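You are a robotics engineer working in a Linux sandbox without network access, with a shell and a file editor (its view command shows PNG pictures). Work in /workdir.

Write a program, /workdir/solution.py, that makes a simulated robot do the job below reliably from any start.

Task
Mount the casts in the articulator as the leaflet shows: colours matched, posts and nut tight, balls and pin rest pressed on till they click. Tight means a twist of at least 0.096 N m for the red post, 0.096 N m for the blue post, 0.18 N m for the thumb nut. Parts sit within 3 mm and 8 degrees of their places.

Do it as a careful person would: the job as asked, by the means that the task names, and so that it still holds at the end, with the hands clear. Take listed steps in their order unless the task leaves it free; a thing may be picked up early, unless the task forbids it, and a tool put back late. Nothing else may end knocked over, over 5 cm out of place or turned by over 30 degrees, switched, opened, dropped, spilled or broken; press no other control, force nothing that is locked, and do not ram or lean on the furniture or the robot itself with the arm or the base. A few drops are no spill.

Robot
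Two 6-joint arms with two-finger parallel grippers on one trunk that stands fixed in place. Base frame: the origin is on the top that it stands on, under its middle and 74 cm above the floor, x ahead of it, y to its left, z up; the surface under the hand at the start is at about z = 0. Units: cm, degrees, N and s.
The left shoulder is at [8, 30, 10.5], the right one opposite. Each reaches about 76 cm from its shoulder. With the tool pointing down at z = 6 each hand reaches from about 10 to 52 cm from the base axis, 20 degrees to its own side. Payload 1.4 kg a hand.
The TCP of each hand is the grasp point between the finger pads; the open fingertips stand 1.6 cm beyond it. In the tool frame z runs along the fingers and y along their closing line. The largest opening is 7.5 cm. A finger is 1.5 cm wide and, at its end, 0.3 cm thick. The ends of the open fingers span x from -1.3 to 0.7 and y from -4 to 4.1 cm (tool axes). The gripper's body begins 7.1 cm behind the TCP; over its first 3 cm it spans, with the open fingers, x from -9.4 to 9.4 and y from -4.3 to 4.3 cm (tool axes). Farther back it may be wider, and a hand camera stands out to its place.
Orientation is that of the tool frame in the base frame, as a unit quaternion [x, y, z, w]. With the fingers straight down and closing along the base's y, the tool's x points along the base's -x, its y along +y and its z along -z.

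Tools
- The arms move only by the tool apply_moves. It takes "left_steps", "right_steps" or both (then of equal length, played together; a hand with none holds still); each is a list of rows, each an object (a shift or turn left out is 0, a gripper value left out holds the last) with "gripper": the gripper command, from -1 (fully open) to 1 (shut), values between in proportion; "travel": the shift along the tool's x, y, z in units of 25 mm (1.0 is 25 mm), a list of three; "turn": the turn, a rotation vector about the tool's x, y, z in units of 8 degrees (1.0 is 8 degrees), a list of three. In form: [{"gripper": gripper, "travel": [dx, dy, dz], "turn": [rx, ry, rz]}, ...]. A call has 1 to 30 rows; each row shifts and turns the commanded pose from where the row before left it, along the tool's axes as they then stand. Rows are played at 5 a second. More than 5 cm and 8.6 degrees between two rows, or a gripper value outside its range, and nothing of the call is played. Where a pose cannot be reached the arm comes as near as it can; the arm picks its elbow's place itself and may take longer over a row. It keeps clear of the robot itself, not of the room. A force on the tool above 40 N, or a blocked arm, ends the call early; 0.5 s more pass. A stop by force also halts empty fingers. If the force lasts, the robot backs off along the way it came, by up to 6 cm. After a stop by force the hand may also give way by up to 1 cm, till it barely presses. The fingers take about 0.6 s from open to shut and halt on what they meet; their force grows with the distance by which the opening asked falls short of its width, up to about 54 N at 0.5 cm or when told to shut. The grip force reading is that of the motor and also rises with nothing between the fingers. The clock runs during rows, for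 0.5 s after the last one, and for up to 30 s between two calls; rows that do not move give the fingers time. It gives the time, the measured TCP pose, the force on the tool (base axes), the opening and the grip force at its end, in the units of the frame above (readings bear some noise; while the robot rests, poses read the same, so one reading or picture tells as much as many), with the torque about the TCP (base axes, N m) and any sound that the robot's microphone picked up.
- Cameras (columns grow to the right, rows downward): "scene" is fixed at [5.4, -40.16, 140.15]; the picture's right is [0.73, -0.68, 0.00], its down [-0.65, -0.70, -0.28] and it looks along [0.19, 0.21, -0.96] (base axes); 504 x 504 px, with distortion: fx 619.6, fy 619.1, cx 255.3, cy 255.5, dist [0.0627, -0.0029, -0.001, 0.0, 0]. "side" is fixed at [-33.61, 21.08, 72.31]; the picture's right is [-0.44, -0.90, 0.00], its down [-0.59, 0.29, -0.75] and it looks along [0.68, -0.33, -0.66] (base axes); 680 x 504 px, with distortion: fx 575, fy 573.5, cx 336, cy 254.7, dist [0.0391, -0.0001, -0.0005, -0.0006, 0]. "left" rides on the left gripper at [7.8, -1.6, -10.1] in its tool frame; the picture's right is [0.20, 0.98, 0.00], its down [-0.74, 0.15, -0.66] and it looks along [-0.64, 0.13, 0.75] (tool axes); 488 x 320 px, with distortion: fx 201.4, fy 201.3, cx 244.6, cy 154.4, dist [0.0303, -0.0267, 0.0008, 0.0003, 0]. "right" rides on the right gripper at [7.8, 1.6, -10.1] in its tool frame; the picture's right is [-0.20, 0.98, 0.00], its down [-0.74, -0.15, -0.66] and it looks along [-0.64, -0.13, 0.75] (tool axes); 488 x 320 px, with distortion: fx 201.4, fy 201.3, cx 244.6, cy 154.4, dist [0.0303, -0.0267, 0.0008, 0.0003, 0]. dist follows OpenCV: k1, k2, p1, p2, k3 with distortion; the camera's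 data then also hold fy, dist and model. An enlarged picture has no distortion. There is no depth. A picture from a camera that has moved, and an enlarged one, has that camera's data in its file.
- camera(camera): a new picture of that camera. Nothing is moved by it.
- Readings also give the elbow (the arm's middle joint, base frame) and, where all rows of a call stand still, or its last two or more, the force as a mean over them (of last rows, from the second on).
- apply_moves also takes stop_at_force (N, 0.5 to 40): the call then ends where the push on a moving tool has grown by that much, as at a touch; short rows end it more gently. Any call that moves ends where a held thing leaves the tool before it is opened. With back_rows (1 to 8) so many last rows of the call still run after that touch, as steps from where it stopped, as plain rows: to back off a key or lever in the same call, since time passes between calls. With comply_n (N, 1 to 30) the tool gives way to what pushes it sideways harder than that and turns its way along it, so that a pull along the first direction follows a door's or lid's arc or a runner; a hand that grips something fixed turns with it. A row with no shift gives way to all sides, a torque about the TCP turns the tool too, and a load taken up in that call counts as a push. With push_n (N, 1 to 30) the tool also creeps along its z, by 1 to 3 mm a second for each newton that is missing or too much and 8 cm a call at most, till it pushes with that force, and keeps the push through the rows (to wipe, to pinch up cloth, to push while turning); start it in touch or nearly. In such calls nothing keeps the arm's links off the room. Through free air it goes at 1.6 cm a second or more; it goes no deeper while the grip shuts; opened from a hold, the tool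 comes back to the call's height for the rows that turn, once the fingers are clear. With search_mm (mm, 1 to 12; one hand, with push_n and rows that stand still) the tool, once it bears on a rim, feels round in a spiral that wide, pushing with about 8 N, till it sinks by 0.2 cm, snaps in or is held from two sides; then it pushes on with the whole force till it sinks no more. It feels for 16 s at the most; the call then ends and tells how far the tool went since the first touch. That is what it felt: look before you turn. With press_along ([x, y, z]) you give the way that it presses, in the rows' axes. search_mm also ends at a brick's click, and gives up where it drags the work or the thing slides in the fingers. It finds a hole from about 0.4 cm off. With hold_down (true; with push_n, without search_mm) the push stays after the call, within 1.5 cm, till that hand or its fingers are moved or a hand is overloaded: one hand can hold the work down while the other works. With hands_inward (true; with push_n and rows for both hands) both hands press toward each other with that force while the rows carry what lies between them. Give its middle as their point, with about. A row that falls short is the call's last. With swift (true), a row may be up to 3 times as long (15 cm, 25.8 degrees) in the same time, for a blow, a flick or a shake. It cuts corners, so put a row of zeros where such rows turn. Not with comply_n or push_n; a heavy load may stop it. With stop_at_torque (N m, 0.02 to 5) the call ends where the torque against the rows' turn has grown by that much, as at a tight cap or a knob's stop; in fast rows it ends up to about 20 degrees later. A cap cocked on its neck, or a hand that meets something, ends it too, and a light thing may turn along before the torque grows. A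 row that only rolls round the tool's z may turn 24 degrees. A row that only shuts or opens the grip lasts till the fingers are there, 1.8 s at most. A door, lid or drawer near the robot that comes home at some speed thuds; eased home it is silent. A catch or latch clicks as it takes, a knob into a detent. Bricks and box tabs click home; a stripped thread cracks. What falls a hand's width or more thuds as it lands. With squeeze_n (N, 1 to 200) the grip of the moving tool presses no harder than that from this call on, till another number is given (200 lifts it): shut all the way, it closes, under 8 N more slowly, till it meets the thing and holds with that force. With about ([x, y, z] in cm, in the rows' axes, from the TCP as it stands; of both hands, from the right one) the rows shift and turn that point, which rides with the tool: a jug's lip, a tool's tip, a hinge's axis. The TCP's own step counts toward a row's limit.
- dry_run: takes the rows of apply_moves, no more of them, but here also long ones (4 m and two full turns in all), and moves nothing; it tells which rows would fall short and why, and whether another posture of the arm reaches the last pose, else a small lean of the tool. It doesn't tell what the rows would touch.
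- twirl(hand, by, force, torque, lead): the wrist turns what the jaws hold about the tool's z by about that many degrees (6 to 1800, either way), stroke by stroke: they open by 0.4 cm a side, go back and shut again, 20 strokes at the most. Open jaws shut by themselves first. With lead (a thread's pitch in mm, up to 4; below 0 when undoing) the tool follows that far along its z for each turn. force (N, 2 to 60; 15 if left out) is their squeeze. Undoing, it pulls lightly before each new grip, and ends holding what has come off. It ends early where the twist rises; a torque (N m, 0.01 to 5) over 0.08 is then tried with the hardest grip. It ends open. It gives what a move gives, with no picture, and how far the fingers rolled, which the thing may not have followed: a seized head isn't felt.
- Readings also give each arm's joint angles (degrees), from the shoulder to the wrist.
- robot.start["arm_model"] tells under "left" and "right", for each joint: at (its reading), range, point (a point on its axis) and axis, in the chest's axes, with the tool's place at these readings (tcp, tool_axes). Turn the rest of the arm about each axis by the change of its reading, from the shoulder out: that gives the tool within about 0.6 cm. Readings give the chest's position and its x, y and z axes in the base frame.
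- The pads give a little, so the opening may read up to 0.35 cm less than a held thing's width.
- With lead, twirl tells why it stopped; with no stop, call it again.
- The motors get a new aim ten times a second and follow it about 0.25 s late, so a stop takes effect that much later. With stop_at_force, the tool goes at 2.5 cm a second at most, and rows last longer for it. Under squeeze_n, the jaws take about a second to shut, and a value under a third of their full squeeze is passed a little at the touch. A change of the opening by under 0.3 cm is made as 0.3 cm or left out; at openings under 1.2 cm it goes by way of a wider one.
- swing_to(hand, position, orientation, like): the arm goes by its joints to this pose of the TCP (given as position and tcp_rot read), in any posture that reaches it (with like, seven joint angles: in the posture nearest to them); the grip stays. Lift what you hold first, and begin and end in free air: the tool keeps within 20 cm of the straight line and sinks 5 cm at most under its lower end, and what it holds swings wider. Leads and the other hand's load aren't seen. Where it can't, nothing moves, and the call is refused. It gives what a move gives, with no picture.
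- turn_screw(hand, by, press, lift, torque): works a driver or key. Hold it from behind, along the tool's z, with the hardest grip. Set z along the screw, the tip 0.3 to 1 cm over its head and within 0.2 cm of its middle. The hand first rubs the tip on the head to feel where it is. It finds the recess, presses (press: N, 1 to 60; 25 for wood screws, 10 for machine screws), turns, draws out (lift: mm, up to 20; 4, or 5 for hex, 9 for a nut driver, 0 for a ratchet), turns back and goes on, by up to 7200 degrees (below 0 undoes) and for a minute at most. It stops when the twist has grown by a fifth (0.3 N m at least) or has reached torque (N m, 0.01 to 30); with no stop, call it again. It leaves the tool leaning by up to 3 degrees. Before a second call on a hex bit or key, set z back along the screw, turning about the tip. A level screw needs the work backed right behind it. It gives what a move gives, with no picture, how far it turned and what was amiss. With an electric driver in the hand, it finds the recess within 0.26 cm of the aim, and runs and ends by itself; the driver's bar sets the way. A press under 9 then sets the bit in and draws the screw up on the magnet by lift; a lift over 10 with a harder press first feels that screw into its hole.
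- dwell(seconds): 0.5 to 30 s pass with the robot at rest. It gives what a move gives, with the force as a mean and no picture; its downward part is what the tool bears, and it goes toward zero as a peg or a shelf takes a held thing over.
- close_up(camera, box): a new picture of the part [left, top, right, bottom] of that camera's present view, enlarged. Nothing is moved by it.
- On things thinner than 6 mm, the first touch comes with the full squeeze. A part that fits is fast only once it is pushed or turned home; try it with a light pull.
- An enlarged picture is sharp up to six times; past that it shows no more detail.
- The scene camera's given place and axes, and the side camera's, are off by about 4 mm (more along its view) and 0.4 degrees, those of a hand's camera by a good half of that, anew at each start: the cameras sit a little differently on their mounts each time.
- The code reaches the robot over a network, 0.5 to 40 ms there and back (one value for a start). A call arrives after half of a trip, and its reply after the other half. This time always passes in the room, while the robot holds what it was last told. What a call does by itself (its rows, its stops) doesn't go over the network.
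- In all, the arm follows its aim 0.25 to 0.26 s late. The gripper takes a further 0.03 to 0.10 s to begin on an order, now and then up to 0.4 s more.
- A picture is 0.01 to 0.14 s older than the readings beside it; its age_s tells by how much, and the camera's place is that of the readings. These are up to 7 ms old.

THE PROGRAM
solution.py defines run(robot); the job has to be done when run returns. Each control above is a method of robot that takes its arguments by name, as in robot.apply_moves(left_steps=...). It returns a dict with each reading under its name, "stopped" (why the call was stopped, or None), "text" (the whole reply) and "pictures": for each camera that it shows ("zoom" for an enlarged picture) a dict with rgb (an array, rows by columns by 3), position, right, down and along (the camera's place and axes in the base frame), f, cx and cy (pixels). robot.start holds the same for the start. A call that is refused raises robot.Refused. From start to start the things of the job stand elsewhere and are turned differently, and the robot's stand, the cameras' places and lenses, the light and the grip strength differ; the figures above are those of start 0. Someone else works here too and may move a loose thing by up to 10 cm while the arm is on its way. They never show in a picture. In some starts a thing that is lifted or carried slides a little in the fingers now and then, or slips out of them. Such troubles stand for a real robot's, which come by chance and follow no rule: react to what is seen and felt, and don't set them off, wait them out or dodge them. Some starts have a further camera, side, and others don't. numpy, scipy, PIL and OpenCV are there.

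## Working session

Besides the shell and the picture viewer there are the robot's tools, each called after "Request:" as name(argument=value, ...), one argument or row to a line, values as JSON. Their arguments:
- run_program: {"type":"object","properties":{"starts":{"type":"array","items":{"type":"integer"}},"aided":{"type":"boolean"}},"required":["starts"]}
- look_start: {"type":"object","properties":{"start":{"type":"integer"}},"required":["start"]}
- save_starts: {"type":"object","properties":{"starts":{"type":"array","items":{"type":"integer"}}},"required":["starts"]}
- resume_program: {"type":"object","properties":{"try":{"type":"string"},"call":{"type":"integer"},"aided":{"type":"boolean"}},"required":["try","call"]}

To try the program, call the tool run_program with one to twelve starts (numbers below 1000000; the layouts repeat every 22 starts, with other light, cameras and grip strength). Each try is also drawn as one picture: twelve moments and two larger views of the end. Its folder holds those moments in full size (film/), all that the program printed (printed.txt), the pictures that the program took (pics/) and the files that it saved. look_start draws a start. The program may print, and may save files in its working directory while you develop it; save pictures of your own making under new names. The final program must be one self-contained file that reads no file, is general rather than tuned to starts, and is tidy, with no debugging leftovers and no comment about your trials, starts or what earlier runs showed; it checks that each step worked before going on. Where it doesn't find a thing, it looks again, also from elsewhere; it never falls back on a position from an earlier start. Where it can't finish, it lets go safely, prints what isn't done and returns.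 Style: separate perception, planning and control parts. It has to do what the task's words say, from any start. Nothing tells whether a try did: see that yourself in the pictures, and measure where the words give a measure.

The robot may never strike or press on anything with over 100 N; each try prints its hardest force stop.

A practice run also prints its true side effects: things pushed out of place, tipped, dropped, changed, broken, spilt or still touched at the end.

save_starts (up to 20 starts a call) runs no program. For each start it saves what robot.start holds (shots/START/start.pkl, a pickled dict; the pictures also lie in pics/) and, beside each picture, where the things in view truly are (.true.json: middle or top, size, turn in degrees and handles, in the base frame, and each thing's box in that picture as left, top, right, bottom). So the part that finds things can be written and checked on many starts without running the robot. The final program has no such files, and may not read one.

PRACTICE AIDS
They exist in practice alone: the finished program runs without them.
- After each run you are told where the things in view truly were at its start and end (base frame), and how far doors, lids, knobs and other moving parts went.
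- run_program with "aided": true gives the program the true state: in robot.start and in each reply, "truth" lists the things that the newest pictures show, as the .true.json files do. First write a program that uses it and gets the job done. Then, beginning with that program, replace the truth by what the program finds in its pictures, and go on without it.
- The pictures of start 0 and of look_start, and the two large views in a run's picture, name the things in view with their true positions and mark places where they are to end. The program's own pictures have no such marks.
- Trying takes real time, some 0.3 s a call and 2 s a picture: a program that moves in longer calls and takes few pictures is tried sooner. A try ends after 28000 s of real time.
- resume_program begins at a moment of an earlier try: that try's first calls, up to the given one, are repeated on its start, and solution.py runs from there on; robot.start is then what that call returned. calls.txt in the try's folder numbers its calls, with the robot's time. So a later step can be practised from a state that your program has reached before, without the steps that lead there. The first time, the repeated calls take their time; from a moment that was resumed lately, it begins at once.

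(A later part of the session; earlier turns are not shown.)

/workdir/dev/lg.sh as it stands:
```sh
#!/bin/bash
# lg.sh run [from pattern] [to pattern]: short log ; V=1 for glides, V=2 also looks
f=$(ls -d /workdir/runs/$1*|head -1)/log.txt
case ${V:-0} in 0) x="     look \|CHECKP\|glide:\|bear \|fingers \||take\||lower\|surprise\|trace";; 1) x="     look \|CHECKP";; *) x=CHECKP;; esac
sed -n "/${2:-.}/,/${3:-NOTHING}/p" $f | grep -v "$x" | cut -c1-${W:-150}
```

```bash
cd /workdir && cat src/f_planner.py
```

```text
# ======================================================================================
# Planning: grips and moves
# ======================================================================================

PAD = np.array([(x, 0, z) for z in np.arange(1.55, -1.6, -0.1) for x in np.arange(0.55, max(-1.5, 0.9 * z - 1.95), -0.1)])


@dataclass
class Grip:
    """A pose of the tool in a part's frame, the part's width between the pads, and a penalty.

    With a skew the hand comes turned about the upright, and the closing fingers turn the part.
    They also level it, as they always close along a level line.
    """
    pose: np.ndarray
    width: float
    cost: float = 0.0
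    spare: float = 1.3
    skew: float = 0.0

    @property
    def opening(self):
        return min(self.width + self.spare, FULL_OPENING)

    def on(self, T):
        """Where the tool goes for this grip on a part at the pose T."""
        tool = T @ self.pose
        levelling = turn_onto(tool[:3, 1], unit(tool[:3, 1] * (1, 1, 0)))
        return turned(tool, rot(self.skew * Z) @ levelling, tool[:3, 3])


def grips_at(centre, heights, width, yaws=(0,), tilts=range(-50, 51, 10), cost=0.0):
    """Grips whose pads close on an upright line of a part, between two heights.

    At yaw 0 they close along the part's y. A tilt turns the tool about its closing line.
    """
    out = []
    for tilt in tilts:
        lean = DOWN @ rot(tilt * DEG * Y)
        pad = PAD @ lean.T
        lift = heights[0] - pad[:, 2].min()
        ahead = -pad[pad[:, 2] + lift < heights[1] + 0.01, 0].mean() if tilt else 0.0
        out += [Grip(flat_pose(*centre, yaw * DEG) @ pose((ahead, 0, lift), lean), width, cost) for yaw in yaws]
    return out


def side_grips(heights, width):
    """Grips on a round part that lies on its side, with the fingertips just clear of the table."""
    out = []
    for tilt in (45, 50, 55, 60, 70, 80, 90, 100, 110, 120, 130, 135):
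        for side in (1, -1):
            lean = DOWN @ rot(side * tilt * DEG * Y)
            pad = PAD @ lean.T
            ahead = -side * (width / 2 - 0.2 - (-side * pad[:, 0]).max())
            touching = pad[np.abs(pad[:, 0] + ahead) < 0.1, 2]
            lift = max(np.mean(heights) - touching.mean(), (heights[0] - pad[:, 2].min()) if tilt < 90 else -np.inf)
            out.append(Grip(pose((ahead, 0, lift), lean), width, 0.3 if side > 0 else 0.8))
    return out


def end_grips(length):
    """Grips on both ends of a short round part that lies on its side."""
    lying = pose(length / 2 * Z, np.array([-Y, Z, -X]).T)
    return [Grip(lying @ grip.pose, length, 1.0) for grip in grips_at((0, 0), (-0.65, 0.5), length, both_ways(0))]


def tip_presses(centre, radius):
    """Poses in which the nearly shut fingertips bear on a ball, or with radius 0 on a flat top."""
    out = []
    for tilt in range(-20, 21, 5):
        lean = DOWN @ rot(tilt * DEG * Y)
        tip = (-0.5 * np.sign(tilt) * (radius == 0), 0, 1.55 + 0.9 * radius)
        out.append(Grip(pose(centre - lean @ tip, lean), 0.0, abs(tilt) / 10, 0.6))
    return out


def both_ways(*yaws):
    return [yaw + half for yaw in yaws for half in (0, 180)]


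def cast_grips(heights):
    return grips_at((0, 0), heights, 5.6, both_ways(0)) + grips_at((0, 1.4), heights, 6.65, both_ways(90), cost=0.5)


def outline_grips(outline, heights):
    """Grips across a flat part, at all the yaws at which its two farthest ends lie opposite each other."""
    out = []
    for yaw in range(0, 360, 10):
        turn = rot(yaw * DEG * Z)[:2, :2]
        seen = outline @ turn
        ends = np.array([np.average(seen, 0, np.exp(side * seen[:, 1] / 0.1)) for side in (1, -1)])
        offset, width = np.ptp(ends, axis=0)
        if offset < 1.3:
            out += grips_at(turn @ ends.mean(0), heights, width, [yaw], cost=0.5 + offset)
    return out


ANY_YAW = range(0, 360, 15)
GRIPS = {
    "base": grips_at((0, 0.5), (0.5, 1.5), 6.4, both_ways(90)) + grips_at((0, -4), (0.5, 1.5), 6.4, both_ways(90), cost=0.5),
    "red post": grips_at((0, 0), (4.2, 6.7), 1.8, tilts=range(-70, 71, 10)) + side_grips((4.2, 6.7), 1.8),
    "beam": grips_at((0, 0), (0.15, 1.0), 2.2),
    "red ball": grips_at((0, 0), (0.25, 1.3), 1.8) + side_grips((0.15, 1.3), 1.8),
    "green plate": grips_at((0, 0), (0.2, 1.0), 5.6, ANY_YAW),
    "pin rest": grips_at((0, 0), (0.25, 1.2), 3.0),
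    "lower cast": cast_grips((0.9, 2.3)),
    "wax bite": grips_at((0, -0.2), (0.15, 1.0), 5.1, both_ways(0)) + grips_at((0, 1.0), (0.15, 1.0), 6.6, both_ways(90), cost=0.5),
    "upper cast": cast_grips((2.0, 3.7)),
    "upper arm": grips_at((0, 2.6), (0.45, 1.2), 2.4, both_ways(90)),
    "incisal pin": grips_at((0, 0), (10.0, 11.6), 1.4, tilts=range(-35, 16, 5))
    + grips_at((0, 0), (10.0, 11.6), 1.4, tilts=(-60, -50, -40, 30, 40, 50), cost=4) + side_grips((10.0, 11.6), 1.4),
    "thumb nut": grips_at((0, 0), (0.3, 1.6), 2.8),
}
GRIPS.update({"blue post": GRIPS["red post"], "blue ball": GRIPS["red ball"], "orange plate": GRIPS["green plate"]})
OFF_CENTRE_GRIPS = {
    "red ball": end_grips(2.58),
    "blue ball": end_grips(2.58),
    "upper arm": [g for x in (-2.7, 2.7) for g in grips_at((x, 5.78), (0.45, 1.2), 2.4, both_ways(0))],
    "beam": [g for x in (-3.5, 3.5) for g in grips_at((x, 0), (0.15, 1.0), 2.2)],
}
OUTLINE_GRIPS = {"lower cast": outline_grips(CAST, (0.9, 2.3)), "wax bite": outline_grips(BITE, (0.15, 1.0)),
                 "upper cast": outline_grips(CAST, (2.0, 3.7))}
SCREW_GRIPS = {name: grips_at((0, 0), heights, width, tilts=(0, 5, -5, 10, -10, 20, -20, 30, -30, 40, -40, 50, -50)) for name, heights, width in (
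    ("red post", (4.2, 6.7), 1.8), ("blue post", (4.2, 6.7), 1.8), ("thumb nut", (0.3, 1.6), 2.8))}
PRESSES = {"red ball": tip_presses(1.88 * Z, 0.7), "blue ball": tip_presses(1.88 * Z, 0.7), "pin rest": tip_presses(1.2 * Z, 0)}


def alike(name, T):
    """The turns about its own z that leave a part at the pose T as it is; on its side, y ends level."""
    if name not in ROUND_PARTS:
        yaws = np.array([0, np.pi][:1 + (name == "beam")])
    elif lies(T):
        yaws = np.arctan2(T[2, 1], T[2, 0]) + np.array([0, np.pi])
    else:
        yaws = np.array(ANY_YAW) * DEG - yaw_of(T)
    return pose(rotation=rot(yaws[:, None] * Z))


def all_grips(name, T):
    """Every grip on a part at the pose T, also those that only serve to shift it."""
    skews = range(-30, 31, 10) if lies(T) or name not in ROUND_PARTS else [0]
    return OUTLINE_GRIPS.get(name) or [
        replace(g, pose=turn @ g.pose, skew=skew * DEG, spare=g.spare + abs(skew) / 20, cost=g.cost + abs(skew) / 10)
        for turn in alike(name, T) for g in GRIPS[name] + OFF_CENTRE_GRIPS.get(name, []) for skew in skews]


def solid_box(solid, margin):
    """The centre, half sizes and corner radius of a box around a solid."""
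    halves = np.ptp(solid.corners, axis=0) / 2
    corners = np.abs(solid.corners - solid.centre)[:, :2]
    rounding = max(r for r in np.linspace(0, halves[:2].min(), 9)
                   if norm(np.maximum(corners - halves[:2] + r, 0)).max() < r + 0.06)
    return solid.centre, halves + margin, rounding + margin


def box_balls(centre, halves, rounding):
    radius = max(halves.min(), 0.6)
    inner = np.maximum(halves - radius, 0)
    places = np.array(list(itertools.product(*(np.linspace(-h, h, int(np.ceil(h / radius)) + 1) for h in inner))))
    flat = np.maximum(np.abs(places[:, :2]) - halves[:2] + rounding, 0)
    excess = np.maximum(norm(flat) - max(rounding - radius, 0), 0) * (rounding > radius)
    places[:, :2] -= np.sign(places[:, :2]) * unit(flat) * excess[:, None]
    return np.c_[centre + places, np.full(len(places), radius)]


BOXES = {name: [solid_box(s, 0.4 * (name in SCENERY)) for s in shape.solids] for name, shape in SHAPES.items()}
BALLS = {name: np.vstack([box_balls(*box) for box in boxes]) for name, boxes in BOXES.items() if name not in SCENERY}


PARKINGS = np.array([(swing, -22, 106, 75, 90, 0) for swing in (-15, -30, -45)] + [(-60, 15, 80, 60, 90, 0)]) * DEG
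RAISED, STRETCHED = np.array([(-15, -22, 84, 75, 90, 0), (-15, 3, 60, 75, 90, 0)]) * DEG
CAUTIONS = 0.6, 0.1, -0.4
RELAY_COST = 3.0
SIGHT_LINE = np.linspace((7.8, 0, -10, 0), (3.8, 0, -2.5, 0), 6)


@dataclass
class Leg:
    """One carry: the hand, its grip, the pose to put the part in, and whether that is its seat."""
    side: str
    grip: Grip
    goal: np.ndarray
    cost: float
    last: bool = False


class Planner:
    """Finds postures, routes and grips that keep clear of everything that is known."""

    def __init__(self, belief, finder):
        self.belief, self.finder, self.working = belief, finder, None
        self.passed = np.vstack([arm_balls(hand, side, np.array([hand.joints, PARKINGS[0]]), FULL_OPENING).reshape(-1, 4)
                                 for side, hand in belief.hands.items()])
        self.guards = {side: Guard(hand.chain, side) for side, hand in belief.hands.items()}
        self.obstacles = [(MAST_POSE @ pose(45 * Z), (2.6, 2.6, 45), 2.6), (pose(), (5.3, 5.3, 5), 5.3), (pose(), (4.3, 4.3, 11), 4.3)]
        self.caution, self.parking = CAUTIONS[0], PARKINGS[0]
        self.restless, self.random = 0.0, np.random.default_rng(0)

    def somehow(self, *plans):
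        """What one of these ways of planning finds, as cautiously and with the idle arm as little aside as will do."""
        for self.caution, plan, self.parking in itertools.product(CAUTIONS, plans, PARKINGS):
            found = plan()
            if found is not None:
                return found
        self.caution, self.parking = CAUTIONS[0], PARKINGS[0]
        return None

    def overhang(self, side, joints):
        """How far an arm sticks out beyond the table and where it has been; there is no telling what stands there."""
        known = Area(np.vstack([self.finder.table.corners, self.passed[:, :3]]))
        return -known.depth(arm_balls(self.belief.hands[side], side, joints, FULL_OPENING)).min(-1)

    def keeps_in(self, side, joints):
        return self.overhang(side, joints) < 2

    def parked(self, side):
        return self.parking if self.keeps_in(side, self.parking) else PARKINGS[0]

    def held(self, side):
        return [n for n in SHAPES if self.belief.root(n) == side]

    def load(self, side):
        """Balls that fill what a hand holds, in tool axes."""
        loads = [placed_balls(self.belief.frames[n].pose, BALLS[n]) for n in self.held(side)]
        return np.vstack(loads) if loads else None

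    def room(self, side, moved=None, parked=False):
        """What one arm has to keep clear of, now or once the other is parked; moved gives other poses for some things."""
        known = self.belief.known(SHAPES)
        poses = {n: self.belief.pose(n) for n in known if self.belief.root(n) is None} | (moved or {})
        haunted = [(n, self.belief.pose(on) @ T) for (n, on), (T, _) in self.finder.haunts.items() if n not in known]
        boxes = [(T @ pose(centre), halves, rounding) for n, T in [*poses.items(), *haunted] if T is not None
                 for centre, halves, rounding in BOXES[n]]
        for other, hand in self.belief.hands.items():
            boxes += [(T @ pose(hand.chain.foot), (3.7, 10.1, 6.7), 0.1) for T in (np.eye(4), hand.footing)]
            if other != side:
                boxes.append((pose(hand.chain.foot + (0, 0, 7)), (5.5, 5.5, 8), 5.5))
                balls = arm_balls(hand, other, self.parked(other) if parked else hand.joints, FULL_OPENING)
                boxes += [(pose(b[:3]), (b[3] + 4,) * 3, b[3] + 4) for b in balls[balls[:, 3] > 0.75][::2]]
        return Room(boxes + self.obstacles)

    def clearance(self, side, room, joints, opening, load=None, table=0.0):
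        balls = arm_balls(self.belief.hands[side], side, joints, opening, load)
        balls[..., :LINK_BALLS, 3] += 0.4 + self.caution
        guard = self.guards[side].clearance(joints, opening) - self.caution
        return np.minimum(room.clearance(balls, table), guard)

    def route(self, side, goal, opening):
        """Postures that lead the arm, with what it holds, to the posture goal."""
        hand, room, load = self.belief.hands[side], self.room(side), self.load(side)
        if self.clearance(side, room, goal[None], opening, load)[0] < -0.5:
            raise Trouble(f"something is in the {side} arm's way")

        def draw(random):
            for reach in (0.15, 0.3, 0.5, 0.9, 1.3):
                low, high = np.minimum(hand.joints, goal) - reach, np.maximum(hand.joints, goal) + reach
                yield from hand.chain.within(random.uniform(low, high, (60, 6)), 3 * DEG)

        def anywhere(joints):
            return self.clearance(side, room, joints, opening, load)

        def over_table(joints):
            return np.minimum(anywhere(joints), 2.5 + allowed - self.overhang(side, joints))

        allowed = max(self.overhang(side, np.array([hand.joints, goal])).max() + 0.5, 2)
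        for clearance, margin in itertools.product((over_table, anywhere), (2.5, 1.2)):
            route = find_route(hand.joints, goal, clearance, draw, margin)
            if route is not None:
                return np.array(route)
        raise Trouble(f"the {side} arm finds no free way")

    def eased(self, side, T):
        """The posture for a pose, with the tool leaning outward as far as the wrist needs it."""
        hand = self.belief.hands[side]
        axis = unit(np.cross(T[:3, 3] - hand.chain.foot, Z))
        joints, slack = hand.joints_for(np.array([turned(T, rot(a * DEG * axis), T[:3, 3]) for a in range(0, 50, 3)]))
        return joints[np.argmax(slack >= min(slack.max(), 2 * DEG))] if slack.max() > 0 else None

    def over(self, side, T, heights, opening):
        """The posture at the first of these heights over a pose that the arm reaches freely, or else at the last."""
        room, load = self.room(side), self.load(side)
        for height in heights:
            joints = self.eased(side, shifted(T, height * Z))
            if joints is not None and self.clearance(side, room, joints[None], opening, load)[0] > 0:
                break
        return joints

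    def tool_costs(self, side, tools, openings, room, lift):
        """How bad each pose of the tool is for a hand that comes to it from above; inf where it won't do."""
        hand = self.belief.hands[side]
        costs = np.full(len(tools), np.inf)
        use = np.flatnonzero(tools[:, 2, 2] < -0.2)
        if not len(use):
            return costs
        ways = [hand.joints_for(shifted(tools[use], height * Z)) for height in (0, lift)]
        slack = np.min([s for _, s in ways], 0)
        for opening in np.unique(openings[use][slack > 1.5 * DEG]):
            pick = np.flatnonzero((slack > 1.5 * DEG) & (openings[use] == opening))
            low, high = (q[pick] for q, _ in ways)
            free = self.clearance(side, room, low, opening, table=0.45)
            for share in (0.5, 1):
                still = free > 0.15
                if still.any():
                    free[still] = np.minimum(free[still], self.clearance(side, room, (low + share * (high - low))[still], opening))
            hidden = 2 * (1.2 - room.clearance(placed_balls(tools[use[pick]], SIGHT_LINE), np.inf)).clip(0, 1.5)
            risk = 0.5 / free.clip(0.1) + 6 * DEG / slack[pick] + 0.6 * self.overhang(side, low).clip(0)
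            costs[use[pick]] = np.where(free > 0.15, risk + hidden, np.inf)
        return costs + np.arccos(-tools[:, 2, 2].clip(-1, 1)) / (40 * DEG)

    def grip_costs(self, side, name, grips, T, lift, among=None):
        """For each grip on a part at the pose T: how bad it is, and the best turn of it about the part."""
        turns = alike(name, T)
        among = np.arange(len(grips)) if among is None else np.flatnonzero(among)
        tools = T @ turns @ np.array([grips[k].pose for k in among])[:, None]
        openings = np.repeat([grips[k].opening for k in among], len(turns))
        costs = np.full((len(grips), len(turns)), np.inf)
        room = self.room(side, {name: T}, parked=True)
        costs[among] = self.tool_costs(side, tools.reshape(-1, 4, 4), openings, room, lift).reshape(len(among), -1)
        costs += self.restless * self.random.random(costs.shape[0])[:, None]
        return costs.min(1) + [g.cost / 2 for g in grips], turns[costs.argmin(1)]

    def viewpoint(self, side, target, roll, distance=10):
        """A free posture from which a hand's camera sees a point, with the tool rolled by that much."""
        hand, room = self.belief.hands[side], self.room(side, parked=True)
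        outward = np.arctan2(*(target - hand.chain.foot)[1::-1])
        for farther, lean in itertools.product((0, 4, 8, 14, 20), (10, 20, 30, 0, 40, 50, -10)):
            R = rot(outward * Z) @ rot(-lean * DEG * Y) @ DOWN @ rot(roll * DEG * Z)
            joints, slack = hand.joints_for(pose(target - R @ (4.9 - 0.29 * (distance + farther), 0, distance + farther), R))
            if slack > 3 * DEG and self.clearance(side, room, joints[None], FULL_OPENING)[0] > 4 and self.keeps_in(side, joints):
                return joints
        return None

    def aside(self, side, joints, opening):
        """A free posture like this one, but with the camera swung round the tool for a second view."""
        hand = self.belief.hands[side]
        rolls = np.outer(np.array([55, 45, 35]) * DEG, [1, -1]).ravel() * np.sign(hand.joints[5] - joints[5] + 1e-6)
        postures = joints + np.outer(rolls, np.eye(6)[5])
        free = self.clearance(side, self.room(side), postures, opening, self.load(side))
        fine = (free > 1.2) & (hand.chain.slack(postures) > 1.5 * DEG)
        return postures[fine.argmax()] if fine.any() else None

    def approach(self, name, grips):
        """The hand and the grip that come best to just over a part, or None."""
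        raised = [replace(g, pose=shifted(g.pose, 0.6 * Z)) for g in grips]
        ways = {side: self.grip_costs(side, name, raised, self.belief.pose(name), 0.5) for side in SIDES}
        side = min(SIDES, key=lambda s: ways[s][0].min() + self.change_cost(s))
        costs, turns = ways[side]
        k = costs.argmin()
        return (side, replace(grips[k], pose=turns[k] @ grips[k].pose)) if np.isfinite(costs[k]) else None

    def change_cost(self, side):
        return 0.0 if side == self.working else 0.5

    def sweep(self, name, T, grips):
        """The hand, the grip and the angle of the longest clockwise stroke that turns a part at T."""
        yaws = -np.arange(0, 720, 6) * DEG
        turns = pose(rotation=rot(yaws[:, None] * Z))
        strokes = []
        for side, grip in itertools.product(SIDES, grips):
            room = self.room(side, {name: T}, parked=True)
            costs = self.tool_costs(side, T @ turns[:60] @ grip.pose, np.full(60, grip.opening), room, 0.6)
            fine = np.tile(costs < 6, 2)
            for first in np.flatnonzero(fine[:60] & ~np.roll(fine, 1)[:60]):
                count = np.argmin(fine[first:])
                worth = min(count, 34) * (1 - 0.12 * (costs[(first + np.arange(count)) % 60].mean() + self.change_cost(side)))
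                first, count = first + max(count - 34, 0) // 2, min(count, 34)
                strokes.append((worth, side, replace(grip, pose=turns[first] @ grip.pose), (count - 1) * 6 * DEG))
        return max(strokes, key=lambda s: s[0])[1:] if strokes else None

    def handy_rests(self, name, T, sides, near):
        """For each of a few places that these hands reach well: the free poses in which a part at T may be left there."""
        spots = grid_of([(8, -45), (52, 46)], 3.0)
        spots = spots[self.finder.table.depth(spots) > 5 + SHAPES[name].radius]
        rests = pose(level(spots, 0))[:, None] @ resting_poses(name, T)
        balls, free = placed_balls(rests.reshape(-1, 4, 4), BALLS[name]), np.inf
        awkward = 0.05 * norm(spots - near[:2]) + 0.5 * self.finder.unexplained(level(spots, 0))
        for side in sides:
            room, outward = self.room(side, {name: None}, True), spots - self.belief.hands[side].chain.foot[:2]
            free = np.minimum(free, room.clearance(balls, np.inf).reshape(len(spots), -1))
            tools = pose(level(spots, 3), rot(np.arctan2(*outward.T[::-1])[:, None] * Z) @ rot(-10 * DEG * Y) @ DOWN)
            awkward += (np.abs(norm(outward) - 34) + self.tool_costs(side, tools, np.full(len(spots), 5.0), room, 3)) / len(sides)
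        order = np.argsort(awkward - 2 * free.mean(1))
        order = order[np.isfinite(awkward[order]) & (free[order].max(1) > 2)]
        return [rests[k][free[k] > 2] for k in order[spread_out(spots[order], 7, 6)]]

    def transfer(self, name, T, goal, lift, drop):
        """The first leg of a part's way from T to its goal: straight there, or to a rest on the table for a new grip."""
        grips = GRIPS[name]
        takes = {side: self.grip_costs(side, name, grips, T, lift) for side in SIDES}
        gives = {side: self.grip_costs(side, name, grips, goal, drop) for side in SIDES}

        def leg(side, take, give, to):
            costs = take[0] + give[0]
            k = costs.argmin()
            grip = replace(grips[k], pose=take[1][k] @ grips[k].pose)
            return Leg(side, grip, to @ give[1][k] @ inverse(take[1][k]), costs[k], to is goal)

        plans = [[leg(side, takes[side], gives[side], goal)] for side in SIDES]

        def cost(plan):
            return sum(one.cost for one in plan) + RELAY_COST * (len(plan) - 1) + self.change_cost(plan[0].side)

        for first, second in sorted(itertools.product(SIDES, SIDES), key=lambda p: takes[p[0]][0].min() + gives[p[1]][0].min()):
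            floor = takes[first][0].min() + gives[second][0].min() + RELAY_COST + 2
            if min(map(cost, plans)) <= floor + 1:
                break
            for rests in self.handy_rests(name, T, {first, second}, goal[:3, 3]):
                if min(map(cost, plans)) <= floor + 1:
                    break
                for rest in rests:
                    put = self.grip_costs(first, name, grips, rest, 1.5, np.isfinite(takes[first][0]))
                    if np.isfinite(put[0].min()):
                        again = self.grip_costs(second, name, grips, rest, 1.5, np.isfinite(gives[second][0]))
                        plans.append([leg(first, takes[first], put, rest), leg(second, again, gives[second], goal)])
        best = min(plans, key=cost)
        return best[0] if np.isfinite(cost(best)) else None

    def put_away(self, side, name, grip, fall=0.0):
        """Legs that take a part in this grip to handy places on the table, or so little over it; the best first."""
        T, room, legs = self.belief.pose(name), self.room(side, {name: None}, True), []
        for rest in itertools.chain(*self.handy_rests(name, T, [side], T[:3, 3])):
            rests = rest @ alike(name, np.eye(4))
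            costs = self.tool_costs(side, shifted(rests @ grip.pose, fall * Z), np.full(len(rests), grip.opening), room, 1.5)
            costs[np.abs((rests @ grip.pose)[:, 2, 1]) > 0.14] = np.inf
            legs.append(Leg(side, grip, rests[costs.argmin()], costs.min()))
        return sorted((leg for leg in legs if np.isfinite(leg.cost)), key=lambda leg: leg.cost)

    def bring_nearer(self, name, T, goal, lift, drop):
        """A leg that takes a part, by whatever grip reaches it, to a place from where it can go on; or None."""
        grips, own = all_grips(name, T), {name: None if name in OUTLINE_GRIPS else T}
        tools, openings = np.array([g.on(T) for g in grips]), np.array([g.opening for g in grips])
        costs = np.array([self.tool_costs(side, tools, openings, self.room(side, own, True), lift) for side in SIDES])
        costs += [g.cost + self.restless * self.random.random() for g in grips]
        best = zip(*np.unravel_index(np.argsort(costs, None)[:min(np.isfinite(costs).sum(), 3)], costs.shape))
        legs = (leg for hand, k in best for leg in self.put_away(SIDES[hand], name, grips[k])[:24:2])
        return next((leg for leg in legs if self.transfer(name, leg.goal, goal, 1.5, drop)), None)

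    def room_for_posts(self):
        """Where a stud is too near an arm's foot to screw a post on: a leg that slides the base a little. Else None."""
        T, feet = self.belief.pose("base"), np.array([hand.chain.foot for hand in self.belief.hands.values()])

        def room_at(B):
            return norm(carry(B, np.array([step.seat for step in STEPS[:2]]))[:, None] - feet).min()

        if room_at(T) > 12.5:
            return None
        middle, room = point(T, SHAPES["base"].centre), self.room("left", {"base": None}, True)
        goals = [shifted(turned(T, rot(yaw * DEG * Z), middle), shift)
                 for shift in level(np.vstack([circle(3.4)[::2], circle(2)[::5]]), 0) for yaw in range(-18, 19, 6)]
        for goal in sorted(goals, key=room_at, reverse=True)[:40]:
            if room.clearance(placed_balls(between(T, goal, (0.5, 1)), BALLS["base"]), np.inf).min() > 0.8:
                leg = self.somehow(lambda: self.transfer("base", T, goal, 1.5, 1.5))
                if leg and leg.last:
                    return leg
        return None

    def next_leg(self, step, seat):
        task = step.name, self.belief.pose(step.name), seat, step.lift, step.entry + 0.7
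        return self.somehow(lambda: self.transfer(*task), lambda: self.bring_nearer(*task))


def spread_out(spots, apart, count):
    """The numbers of the first few spots that lie this far apart."""
    out = []
    for k, spot in enumerate(spots):
        if len(out) < count and (norm(spots[out] - spot) >= apart).all():
            out.append(k)
    return out


def resting_poses(name, T):
    """The poses in which a part that is now at T may be left on the table, with its middle over the origin."""
    yaws = np.arange(0, 360, 45) * DEG
    count = 0 if name == "incisal pin" else 1 if name in ROUND_PARTS else 4 if name == "beam" else 8
    standing = [flat_pose(0, 0, yaw) for yaw in yaws[:count]]
    may_lie = name == "incisal pin" or "ball" in name or lies(T) and name in ROUND_PARTS
    return np.array(standing + [lying_pose(name, 0, 0, yaw) for yaw in yaws if may_lie])
```

```bash
cd /workdir && V=2 W=170 dev/lg.sh 050_start205 "do red ball" "do green plate" | head -70
```

```text
[397 603s] do red ball
[398 603s]    astray 33.18 -8.41 90.0
[398 603s]    plan leg(right grip(tilt 60) [22.74 -9.68  9.3 ] c5.4 last) -14.999999999999998
[398 603s] ||take right red ball grip(tilt 60)
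[400 608s]    swing right [-0.1  0.1 -0.1  0.  -0.4  0.1]
[401 608s]     look r red ball m0.84 l11 d0.31
[405 611s]     look r thumb nut m0.89 l14 d0.25
[406 611s]     look r red ball m0.60 l12 d0.43
[408 613s]     look r red ball m0.57 l14 d0.54
[409 613s]    dip 90 90
[413 616s]     look r red ball m0.67 l14 d0.42
[413 616s]   truth red ball [53.4, -18.4, 0.9] yaw -156.0 tilt 90 [0.0, 1.8] belief [ 53.72 -18.44   0.89] yaw -156.4 tilt 90.0
[414 618s]    fingers 1.73 32.4 {'squeeze_n': 35}
[416 618s]     look r red ball m0.72 l9 d0.35
[416 618s]    in hand [-0.02  0.02 -0.05  0.1   0.08  0.02]
[416 618s] |||lower right red ball .
[418 626s]    swing right [-0.1 -0.2  0.1  0.3 -0.3  0. ]
[419 626s]     look r beam m0.81 l19 d0.16 | red post m0.60 l3 d0.15 | red ball m0.70 l12 d0.08 | base m0.71 l90 d0.25
[421 627s]     look r beam m0.78 l20 d0.10 | red post m0.45 l1 d0.05 | red ball m0.71 l11 d0.15 | base m0.70 l91 d0.09
[425 630s]     look r beam m0.74 l9 d0.15 | red post m0.50 l1 d0.05 | red ball m0.71 l10 d0.40 | base m0.84 l45 d0.22
[426 630s]     look s beam m0.92 l39 d0.34 | red post m0.72 l2 d0.04 | red ball m0.47 l11 d0.98 | base m0.62 l148 d0.27
[428 632s]     look r beam m0.76 l8 d0.15 | red post m0.69 l1 d0.04 | red ball m0.70 l10 d0.41 | base m0.85 l44 d0.20
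[428 632s]    = red ball: true xy [-0.22 -0.01] z [10.7, 13.2] yaw 155 tilt 0 | belief [-0.09 -0.02  1.2 ] yaw -24.6 tilt 0.5
[429 633s]    glide: miss [0.04 0.07 0.18] F [ 0.2 -0.4  3.1] (10.2, 0)
[430 633s]     look r beam m0.74 l8 d0.11 | red post m0.53 l1 d0.03 | red ball m0.69 l10 d0.45 | base m0.84 l42 d0.22
[431 634s]    glide: miss [0.04 0.12 0.46] F [ 0.6 -0.7  3.3] (10.1, 1)
[432 634s]     look r beam m0.76 l8 d0.13 | red post m0.63 l1 d0.04 | red ball m0.70 l10 d0.42 | base m0.84 l43 d0.24
[433 636s]    bear 3 [-0.03  0.15  0.09] [0.6 2.9 1.7]
[434 636s]      surprise beam as right sees it 23
[434 636s]      surprise base as right sees it 24
[434 636s]     look r beam m0.73 l8 d0.10 | red post m0.64 l1 d0.08 | red ball m0.71 l10 d0.39 | base m0.85 l42 d0.27
[435 637s]    bear 6 [-0.07  0.14 -0.02] [-0.6  0.9  0.9]
[436 637s]      surprise base as right sees it 56
[436 637s]     look r beam m0.74 l8 d0.13 | red post m0.73 l1 d0.09 | red ball m0.73 l10 d0.38 | base m0.84 l42 d0.38
[437 638s]    bear 9 [-0.15  0.25 -0.06] [ 1.3 -0.2  7. ]
[438 638s]      surprise beam as right sees it 54
[438 638s]      surprise base as right sees it 59
[438 638s]     look r beam m0.63 l8 d0.18 | red post m0.40 l1 d0.11 | red ball m0.71 l10 d0.41 | base m0.77 l42 d0.29
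[439 639s]    glide: miss [0.05 0.   0.47] F [-1.3  1.9 -1.8] (10.3, 2)
[439 639s]    sank to 0.98 True [-0.03  0.    0.  ] 10.3 2
[439 639s]    = red ball: true xy [-0.11  0.28] z [10.3, 12.9] yaw 156 tilt 2 | belief [ 0.21 -0.07  0.98] yaw -24.8 tilt 1.2
[440 640s]     > apply_moves {'heard': 'thud'}
[440 640s]    fingers 3.13 0.1 {}
[442 642s]      surprise beam as right sees it 49
[442 642s]      surprise base as right sees it 41
[442 642s]      surprise base as right sees it 22
[442 642s]     look r beam m0.85 l12 d0.42 | red post m0.44 l3 d0.16 | red ball m0.38 l13 d0.65 | base m0.95 l26 d0.44
[443 642s]     look s beam m0.95 l37 d0.87 | red post m0.81 l1 d0.08 | red ball m0.31 l12 d2.81 | base m0.64 l41 d0.15
[445 651s]    swing right [ 0.2  0.2 -0.3  0.1  0.3  0.1]
[446 651s]     look r beam m0.90 l18 d0.10 | red post m0.94 l2 d0.07 | red ball m0.21 l15 d0.22 | base m0.90 l63 d0.10
[448 656s]     look r beam m0.87 l29 d0.10 | red post m0.70 l4 d0.06 | red ball m0.27 l12 d0.60 | base m0.86 l47 d0.18
[450 663s]     look r beam m0.83 l26 d0.10 | red post m0.87 l3 d0.09 | red ball m0.16 l11 d0.49 | base m0.89 l11 d0.12
[450 663s] |||TROUBLE in check_seated : the red ball is not where it was @ ['check_seated']
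[450 663s] |recover red ball the red ball is not where it was
[451 664s]    astray 0.14 0.18 1.1
[452 665s]    fingers 4.42 0.1 {}
[453 666s] ||find [red ball]
[454 666s]       at truth red ball shows 0.00 score 0.59 top [ 0.78 28.73 34.49  1.57]
[454 666s]       at truth red ball shows 0.03 score 0.58 top [  0.78  63.44 -39.38   1.96]
[455 666s]       confirm scene red ball FALSE off 45.0 score 0.78 ['best 0.80(array([0.78, 0.93], dtype=float32), np.float64(0.854475585743785))', 'row 0.80 m0.29 l13', '
[455 666s]    search scene 1 lost []
[456 666s]    astray 43.53 -8.41 90.0
[456 666s]    plan leg(left grip(tilt 70) [22.73 -9.67  9.3 ] c5.9 last) -14.999999999999998
[458 679s]    swing right [-0.1 -0.5  0.6 -0.3  0.  -0.4]
[458 679s] ||take left red ball grip(tilt 70)
[460 682s]    swing left [ 0.1  0.1 -0.4  0.2  0.2 -0. ]
[461 682s]     look l red ball m0.22 l9 d0.33
[465 685s]     look l red ball m0.21 l12 d1.10
[466 685s]       at truth red ball shows 0.00 score 0.67 top [ 0.7  39.32 35.74  1.57]
[466 685s]       at truth red ball shows 0.19 score 0.72 top [ 0.73 39.17 34.64  2.75]
```

```bash
cd /workdir && V=2 W=170 dev/lg.sh 050_start227 "do red ball" "do green plate" | head -60; cat dev/tr.py | head -120
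```

```text
[352 550s] do red ball
[353 550s]    astray 32.99 -8.43 90.0
[353 550s]    plan leg(right grip(tilt 60) [22.19 -9.25  9.29] c5.3 last) -14.999999999999998
[353 550s] ||take right red ball grip(tilt 60)
[355 555s]     look r red ball m0.81 l11 d0.39
[359 558s]     look r thumb nut m0.89 l14 d0.23
[360 558s]     look r red ball m0.58 l12 d0.52
[362 560s]     look r red ball m0.64 l12 d0.44
[363 560s]    dip 90 90
[367 563s]     look r red ball m0.73 l14 d0.34
[367 563s]   truth red ball [53.4, -18.4, 0.9] yaw -156.0 tilt 90 [0.0, 1.8] belief [ 52.96 -17.96   0.89] yaw -156.3 tilt 90.0
[368 564s]    fingers 1.72 31.7 {'squeeze_n': 35}
[370 565s]     look r red ball m0.72 l10 d0.30
[370 565s]    in hand [-0.09 -0.04 -0.04  0.43  0.01 -0.22]
[370 565s] |||lower right red ball .
[372 572s]     look r beam m0.77 l19 d0.11 | red post m0.46 l4 d0.11 | red ball m0.60 l13 d0.03 | base m0.70 l89 d0.24
[374 573s]     look r beam m0.72 l20 d0.24 | red post m0.65 l1 d0.17 | red ball m0.67 l12 d0.14 | base m0.67 l90 d0.28
[377 575s]      surprise base as right sees it 30
[377 575s]     look r beam m0.64 l9 d0.10 | red post m0.84 l1 d0.06 | red ball m0.63 l11 d0.42 | base m0.78 l44 d0.27
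[378 575s]     look s beam m0.91 l38 d0.51 | red post m0.50 l3 d0.25 | red ball m0.40 l3 d1.31 | base m0.65 l137 d0.24
[382 578s]      surprise beam as right sees it 28
[382 578s]     look r beam m0.73 l9 d0.17 | red post m0.77 l1 d0.05 | red ball m0.68 l11 d0.38 | base m0.76 l44 d0.25
[384 579s]      surprise beam as right sees it 27
[384 579s]     look r beam m0.74 l9 d0.17 | red post m0.64 l1 d0.03 | red ball m0.65 l11 d0.39 | base m0.77 l45 d0.21
[384 579s]    = red ball: true xy [-0.22 -0.01] z [10.8, 13.4] yaw 156 tilt 0 | belief [-0.06  0.01  1.4 ] yaw -24.6 tilt 0.1
[385 580s]    glide: miss [0.04 0.09 0.23] F [-2.1  2.5  2.4] (10.2, 1)
[386 580s]      surprise beam as right sees it 22
[386 580s]     look r beam m0.76 l9 d0.16 | red post m0.82 l1 d0.04 | red ball m0.71 l11 d0.35 | base m0.80 l43 d0.26
[387 582s]    glide: miss [0.02 0.13 0.45] F [0.2 0.3 4.2] (10.2, 1)
[388 582s]      surprise beam as right sees it 21
[388 582s]     look r beam m0.75 l9 d0.15 | red post m0.73 l1 d0.04 | red ball m0.70 l11 d0.35 | base m0.81 l43 d0.26
[389 583s]    bear 3 [-0.01  0.16  0.11] [0.1 0.3 2. ]
[390 583s]     look r beam m0.76 l9 d0.12 | red post m0.70 l1 d0.06 | red ball m0.72 l11 d0.35 | base m0.80 l43 d0.28
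[391 584s]    bear 6 [-0.07  0.14 -0.04] [ 0.5 -1.   4.3]
[392 584s]      surprise beam as right sees it 24
[392 584s]      surprise base as right sees it 62
[392 584s]     look r beam m0.66 l9 d0.13 | red post m0.66 l1 d0.10 | red ball m0.73 l11 d0.36 | base m0.79 l42 d0.41
[393 585s]    bear 9 [-0.19  0.29 -0.13] [ 0.8 -1.6  6.4]
[394 585s]      surprise beam as right sees it 56
[394 585s]      surprise base as right sees it 92
[394 585s]      surprise base as right sees it 28
[394 585s]     look r beam m0.59 l9 d0.24 | red post m0.07 l1 d0.10 | red ball m0.70 l11 d0.34 | base m0.70 l42 d0.34
[395 586s]    glide: miss [0.11 0.02 0.45] F [ 2.4 -1.3  1.2] (10.2, 2)
[395 586s]    sank to 0.87 True [-0.03  0.    0.  ] 10.2 2
[395 586s]    = red ball: true xy [-0.02  0.08] z [10.2, 12.9] yaw 155 tilt 2 | belief [ 0.31 -0.11  0.87] yaw -25.5 tilt 1.5
[396 587s]    fingers 3.12 0.1 {}
[398 588s]      surprise beam as right sees it 82
[398 588s]      surprise red ball as right sees it 51
[398 588s]      surprise base as right sees it 69
[398 588s]      surprise base as right sees it 39
[398 588s]     look r beam m0.91 l13 d0.62 | red post m0.61 l3 d0.35 | red ball m0.57 l14 d0.65 | base m0.92 l20 d0.58
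[398 588s]    astray 0.28 0.18 1.2
[398 588s] ||press red ball
[400 598s]      surprise red ball as right sees it 57
[400 598s]      surprise red ball as right sees it 49
[400 598s]      surprise red ball as right sees it 36
[400 598s]      surprise red ball as right sees it 21
[400 598s]     look r beam m0.87 l19 d0.07 | red post m0.89 l2 d0.04 | red ball m0.59 l14 d0.47
[402 599s]     look r beam m0.74 l21 d0.03 | red post m0.85 l2 d0.04 | red ball m0.79 l11 d0.19 | base m0.81 l17 d0.09
[404 600s]      surprise beam as right sees it 29
import traceback
DEPTH=[0]
def brief(v):
    if isinstance(v,(Arm,)): return v.side
    if isinstance(v,Step): return v.name
    if isinstance(v,Grip): return 'grip(tilt %.0f%s)'%(np.arccos(-v.pose[2,2].clip(-1,1))/DEG*np.sign(v.pose[2,0]+1e-9),' skew %.0f'%(v.skew/DEG) if v.skew else '')
    if isinstance(v,Leg): return f'leg({v.side} {brief(v.grip)} {v.goal[:3,3]} c{v.cost:.1f} {"last" if v.last else "relay"})'
    if isinstance(v,(float,np.floating)): return '%.2f'%v
    if isinstance(v,(list,tuple)): return '['+', '.join(map(brief,v))+']'
    if isinstance(v,(str,int,bool,Trouble)) or v is None: return str(v)
    return '.'
def traced(cls,name,after=None,quiet=False):
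    f=getattr(cls,name)
    def g(self,*a,**k):
        if not quiet: log('|'*DEPTH[0]+name,*map(brief,a))
        DEPTH[0]+=1
        try: r=f(self,*a,**k)
        except Trouble as e:
            if not hasattr(e,'told'): e.told=1; log('|'*DEPTH[0]+'TROUBLE in',name,':',e,'@',[x.name for x in traceback.extract_tb(e.__traceback__) if x.name!='g'])
            raise
        finally: DEPTH[0]-=1
        if after:
            try: after(self,r,*a,**k)
            except KeyError: pass
        return r
    setattr(cls,name,g)
def seat_err(J,name):
    t=Spy.truth[name]; B=truth_pose('base'); B[2,3]=0; s=[s for s in STEPS if s.name==name][0]
    c=point(inverse(B),t['centre']); T=J.belief.relative(name,'base')[0]
    log(f"   = {name}: true xy {c[:2]-s.seat[:2]-SHAPES[name].centre[:2]} z {t['foot_top_z']} yaw {wrap((t['yaw']-Spy.truth['base']['yaw'])*DEG)/DEG:.0f} tilt {t['tilt']} | belief {T[:3,3]-s.seat} yaw {yaw_of(T)/DEG:.1f} tilt {np.arccos(min(1,T[2,2]))/DEG:.1f}")
def _glide(arm,r,T,*a,**k):
    if k.get('learn')==False: log('   glide: miss',arm.pose[:3,3]-T[:3,3],'F',arm.force,*[(Spy.truth[n]['foot_top_z'][0],Spy.truth[n]['tilt']) for n in SHAPES if n in Spy.truth and arm.belief.root(n)==arm.side])
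traced(Arm,'glide',_glide,True)
traced(Arm,'fingers',lambda arm,r,*a,**k:log('   fingers',arm.opening,r[arm.side+'_gripper_force'],k),True)
traced(Planner,'next_leg',lambda s,r,*a:log('   plan',brief(r),s.parking[0]/DEG),True); traced(Planner,'sweep',lambda s,r,*a:log('   sweep',brief(r)),True)
traced(Bench,'place',lambda J,r,step:step.name=='thumb nut' and log('PLACED nut'),True)
traced(Bench,'calibrate',lambda J,r,arm:log('   cal',arm.hand.values[:3],arm.hand.values[3:11]/DEG,'mount',J.belief.frames[arm.side+' camera'].pose[:3,3]))
traced(Bench,'reach_for',lambda J,r,arm,name,grip,lift:errs(J,name),True)
traced(Bench,'take',lambda J,r,arm,step,grip:log('   in hand',step_of(J.belief.frames[step.name].pose@grip.pose)/U6))
traced(Bench,'line_up',lambda J,r,arm,name,onto,goal,h:seat_err(J,name),True)
traced(Bench,'lower',lambda J,r,arm,step,goal:seat_err(J,step.name))
traced(Bench,'set_down',lambda J,r,arm,name,T:errs(J,name)); traced(Bench,'leave',lambda J,r,name,leg:errs(J,name),True)
traced(Finder,'check_dip',lambda s,r,cam,n:log('   dip %.0f'%(np.arccos(s.belief.pose(n)[2,2])/DEG),Spy.truth.get(n,{}).get('tilt')),True)
traced(Bench,'push_on',lambda J,r,arm,step,g,aside:log('   sank to %.2f'%J.height(step.name,g),r,aside,*([Spy.truth[step.name]['foot_top_z'][0],Spy.truth[step.name]['tilt']] if step.name in Spy.truth else [])),True)
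traced(Bench,'astray',lambda J,r,step:log('   astray %.2f %.2f %.1f'%(r[0],r[1],r[2]/DEG)),True)
def _tyaw(): return '%.0f'%(wrap((Spy.truth['upper cast']['yaw']-Spy.truth['base']['yaw'])*DEG)/DEG)
traced(Screwing,'stroke',lambda S,r,a,b,sq=200,push=0:log(f'   stroke {(b-a)/DEG:.0f} sq {sq} push {push} Tz {r:.3f} togo {S.to_go/TURN:.2f}',Spy.truth.get(S.name,{}).get('foot_top_z'),*([_tyaw()] if S.name=='thumb nut' else [])),True)
traced(StackScrewing,'stack_yaw',lambda S,r:log('   stack yaw %.1f true'%(r/DEG),_tyaw()),True)
traced(StackScrewing,'inspect',lambda S,r:[log('   off centre',S.belief.pose('base')[:3,:3].T@r[0],'yaw %.1f'%(r[1]/DEG))]+[seat_err(S.bench,n) for n in ('upper arm','orange plate')],True)
traced(Bench,'press',lambda J,r,step:seat_err(J,step.name)); traced(Arm,'bear_down',lambda arm,r,T,at,f:log('   bear',f,point(arm.pose,at)-point(T,at),arm.force),True); traced(Screwing,'run',lambda S,r:seat_err(S.bench,S.name))
traced(Bench,'slide_base',lambda J,r,leg:errs(J,'base')); traced(Bench,'find'); traced(Bench,'sight',None,True); traced(Bench,'check_seated',None,True)
traced(Finder,'search',lambda s,r,camera,names,*_:log('   search',camera,len(names),'lost',r),True)
traced(Finder,'gone',lambda s,r,cam,names:r and log('   gone',cam,r),True); traced(Arm,'swing',lambda s,r,q:log('   swing',s.side,((s.hand.joints-q)/DEG).round(1)),True)
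traced(Eyes,'see_fingers',lambda s,r,side:log('   fingers seen m%.2f'%r.match,s.belief.frames[side+' camera'].pose[:3,3]),True); traced(Bench,'inspect'); traced(Finder,'check_arrow',lambda s,r,cam,n:'plate' in n and log('   arrow',cam,n,r,'%.2f %.2f %.0f %d'%s.arrow_seen),True); traced(Guard,'note_halt',lambda s,r,*a:log('   halts',[h[1] for h in s.halts]),True)
traced(Bench,'look_down_on',lambda J,r,spot,d:log('   look down on',spot,r),True); traced(Arm,'back_out'); traced(Job,'recover'); traced(Job,'attempt',None,True)
def look_at(J,tag):
    p=J.eyes.picture('scene',carry(J.belief.pose('base'),np.array([[-8,-9,0],[8,9,14],[8,-9,0],[-8,9,14.]])),1); cv2.imwrite(f'scene_{tag}.png',p.rgb[:,:,::-1].astype(np.uint8))
def _done(job,r,step):
    checkpoint(job,STEPS.index(step)+1); log('DONE',step.name,'cpu %.0f'%time.process_time(),time.strftime('%H:%M')); seat_err(job.bench,step.name)
traced(Job,'do',_done); traced(Job,'survey',lambda job,r:checkpoint(job,0))
def _sur(b,r,name,*a):
    if r>SURPRISING: log('     surprise',name,'%.0f'%r)
traced(Belief,'surprise',_sur,True)
_run=run
def run(robot):
    try: _run(Spy(robot)); log('END')
    except Exception: log('CRASH',traceback.format_exc()); raise
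def go_on(robot,path,upto=99):
    job=restore(Spy(robot),path)
    try:
        for step in STEPS[len(job.done):upto]: job.do(step)
    except Trouble as e: log('STOPPED',e)
    except Exception: log('CRASH',traceback.format_exc()); raise
    job.withdraw(); log('END')
```

```bash
cd /workdir && for r in runs/04[789]_* runs/050_*; do awk -v R=$(basename $r) '/do [a-z ]+$/{d=$4" "$5} /   bear /{b=$4} /lower (left|right)/{b=""} /sank to/{ if(b!="") print R, d, "bear", b, $5, $6, $(NF-1), $NF; b=""}' $r/log.txt; done | grep True | sort -k2,3 | awk '{print}' | head -80
```

```text
047_start177 blue ball bear 3 0.44 True 9.8 1
047_start184 blue ball bear 9 0.30 True 9.5 2
047_start187 blue ball bear 6 0.41 True 9.6 2
047_start188 blue ball bear 6 0.52 True 9.6 0
047_start196 blue ball bear 3 0.24 True 9.4 1
048_start184 blue ball bear 9 0.42 True 9.5 1
048_start187 blue ball bear 6 0.19 True 9.5 1
048_start189 blue ball bear 9 0.46 True 9.4 2
048_start205 blue ball bear 9 0.45 True 9.5 1
048_start212 blue ball bear 6 0.30 True 9.5 1
048_start213 blue ball bear 3 0.47 True 9.8 1
048_start219 blue ball bear 3 0.41 True 9.5 1
049_start220 blue ball bear 3 0.34 True 9.4 1
049_start229 blue ball bear 6 0.29 True 9.4 1
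049_start238 blue ball bear 6 0.27 True 9.5 1
050_start217 blue ball bear 6 0.44 True 9.5 1
050_start231 blue ball bear 6 0.32 True 9.5 1
050_start233 blue ball bear 3 0.26 True 9.5 1
050_start236 blue ball bear 6 0.27 True 9.5 1
049_start205 green plate bear 3 0.23 True 1.6 1
049_start217 green plate bear 3 0.24 True 1.7 0
050_start228 green plate bear 3 0.07 True 1.6 0
050_start231 green plate bear 3 0.06 True 1.5 0
049_start205 lower cast bear 3 0.11 True 2.5 1
050_start205 lower cast bear 3 0.10 True 2.5 1
050_start233 lower cast bear 3 0.19 True 2.5 2
050_start236 orange plate bear 3 0.16 True 10.1 1
049_start205 pin rest bear 3 0.42 True 1.7 1
049_start221 pin rest bear 3 0.16 True 1.7 1
049_start223 pin rest bear 3 0.15 True 1.6 1
049_start232 pin rest bear 6 0.15 True 1.6 0
050_start227 pin rest bear 3 0.24 True 1.6 1
050_start228 pin rest bear 3 0.32 True 1.7 1
050_start235 pin rest bear 3 0.33 True 1.7 1
047_start177 red ball bear 3 0.27 True 9.5 1
047_start180 red ball bear 3 0.53 True 9.7 1
047_start187 red ball bear 6 0.39 True 9.5 2
047_start189 red ball bear 3 0.55 True 9.9 1
047_start196 red ball bear 6 0.35 True 9.4 0
048_start184 red ball bear 3 0.42 True 9.6 1
048_start187 red ball bear 3 0.31 True 9.4 1
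048_start189 red ball bear 9 0.30 True 9.3 0
048_start204 red ball bear 6 0.25 True 9.5 1
048_start212 red ball bear 6 0.33 True 9.4 1
048_start213 red ball bear 3 0.46 True 9.7 0
048_start214 red ball bear 9 0.47 True 9.6 2
048_start219 red ball bear 3 0.24 True 9.5 1
049_start205 red ball bear 9 0.19 True 9.4 5
049_start217 red ball bear 6 0.57 True 9.8 0
049_start230 red ball bear 6 0.29 True 9.5 1
050_start205 red ball bear 9 0.98 True 10.3 2
050_start217 red ball bear 9 0.41 True 9.5 0
050_start227 red ball bear 9 0.87 True 10.2 2
050_start233 red ball bear 3 0.27 True 9.5 0
050_start234 red ball bear 6 0.27 True 9.4 0
050_start235 red ball bear 6 0.17 True 9.5 1
```

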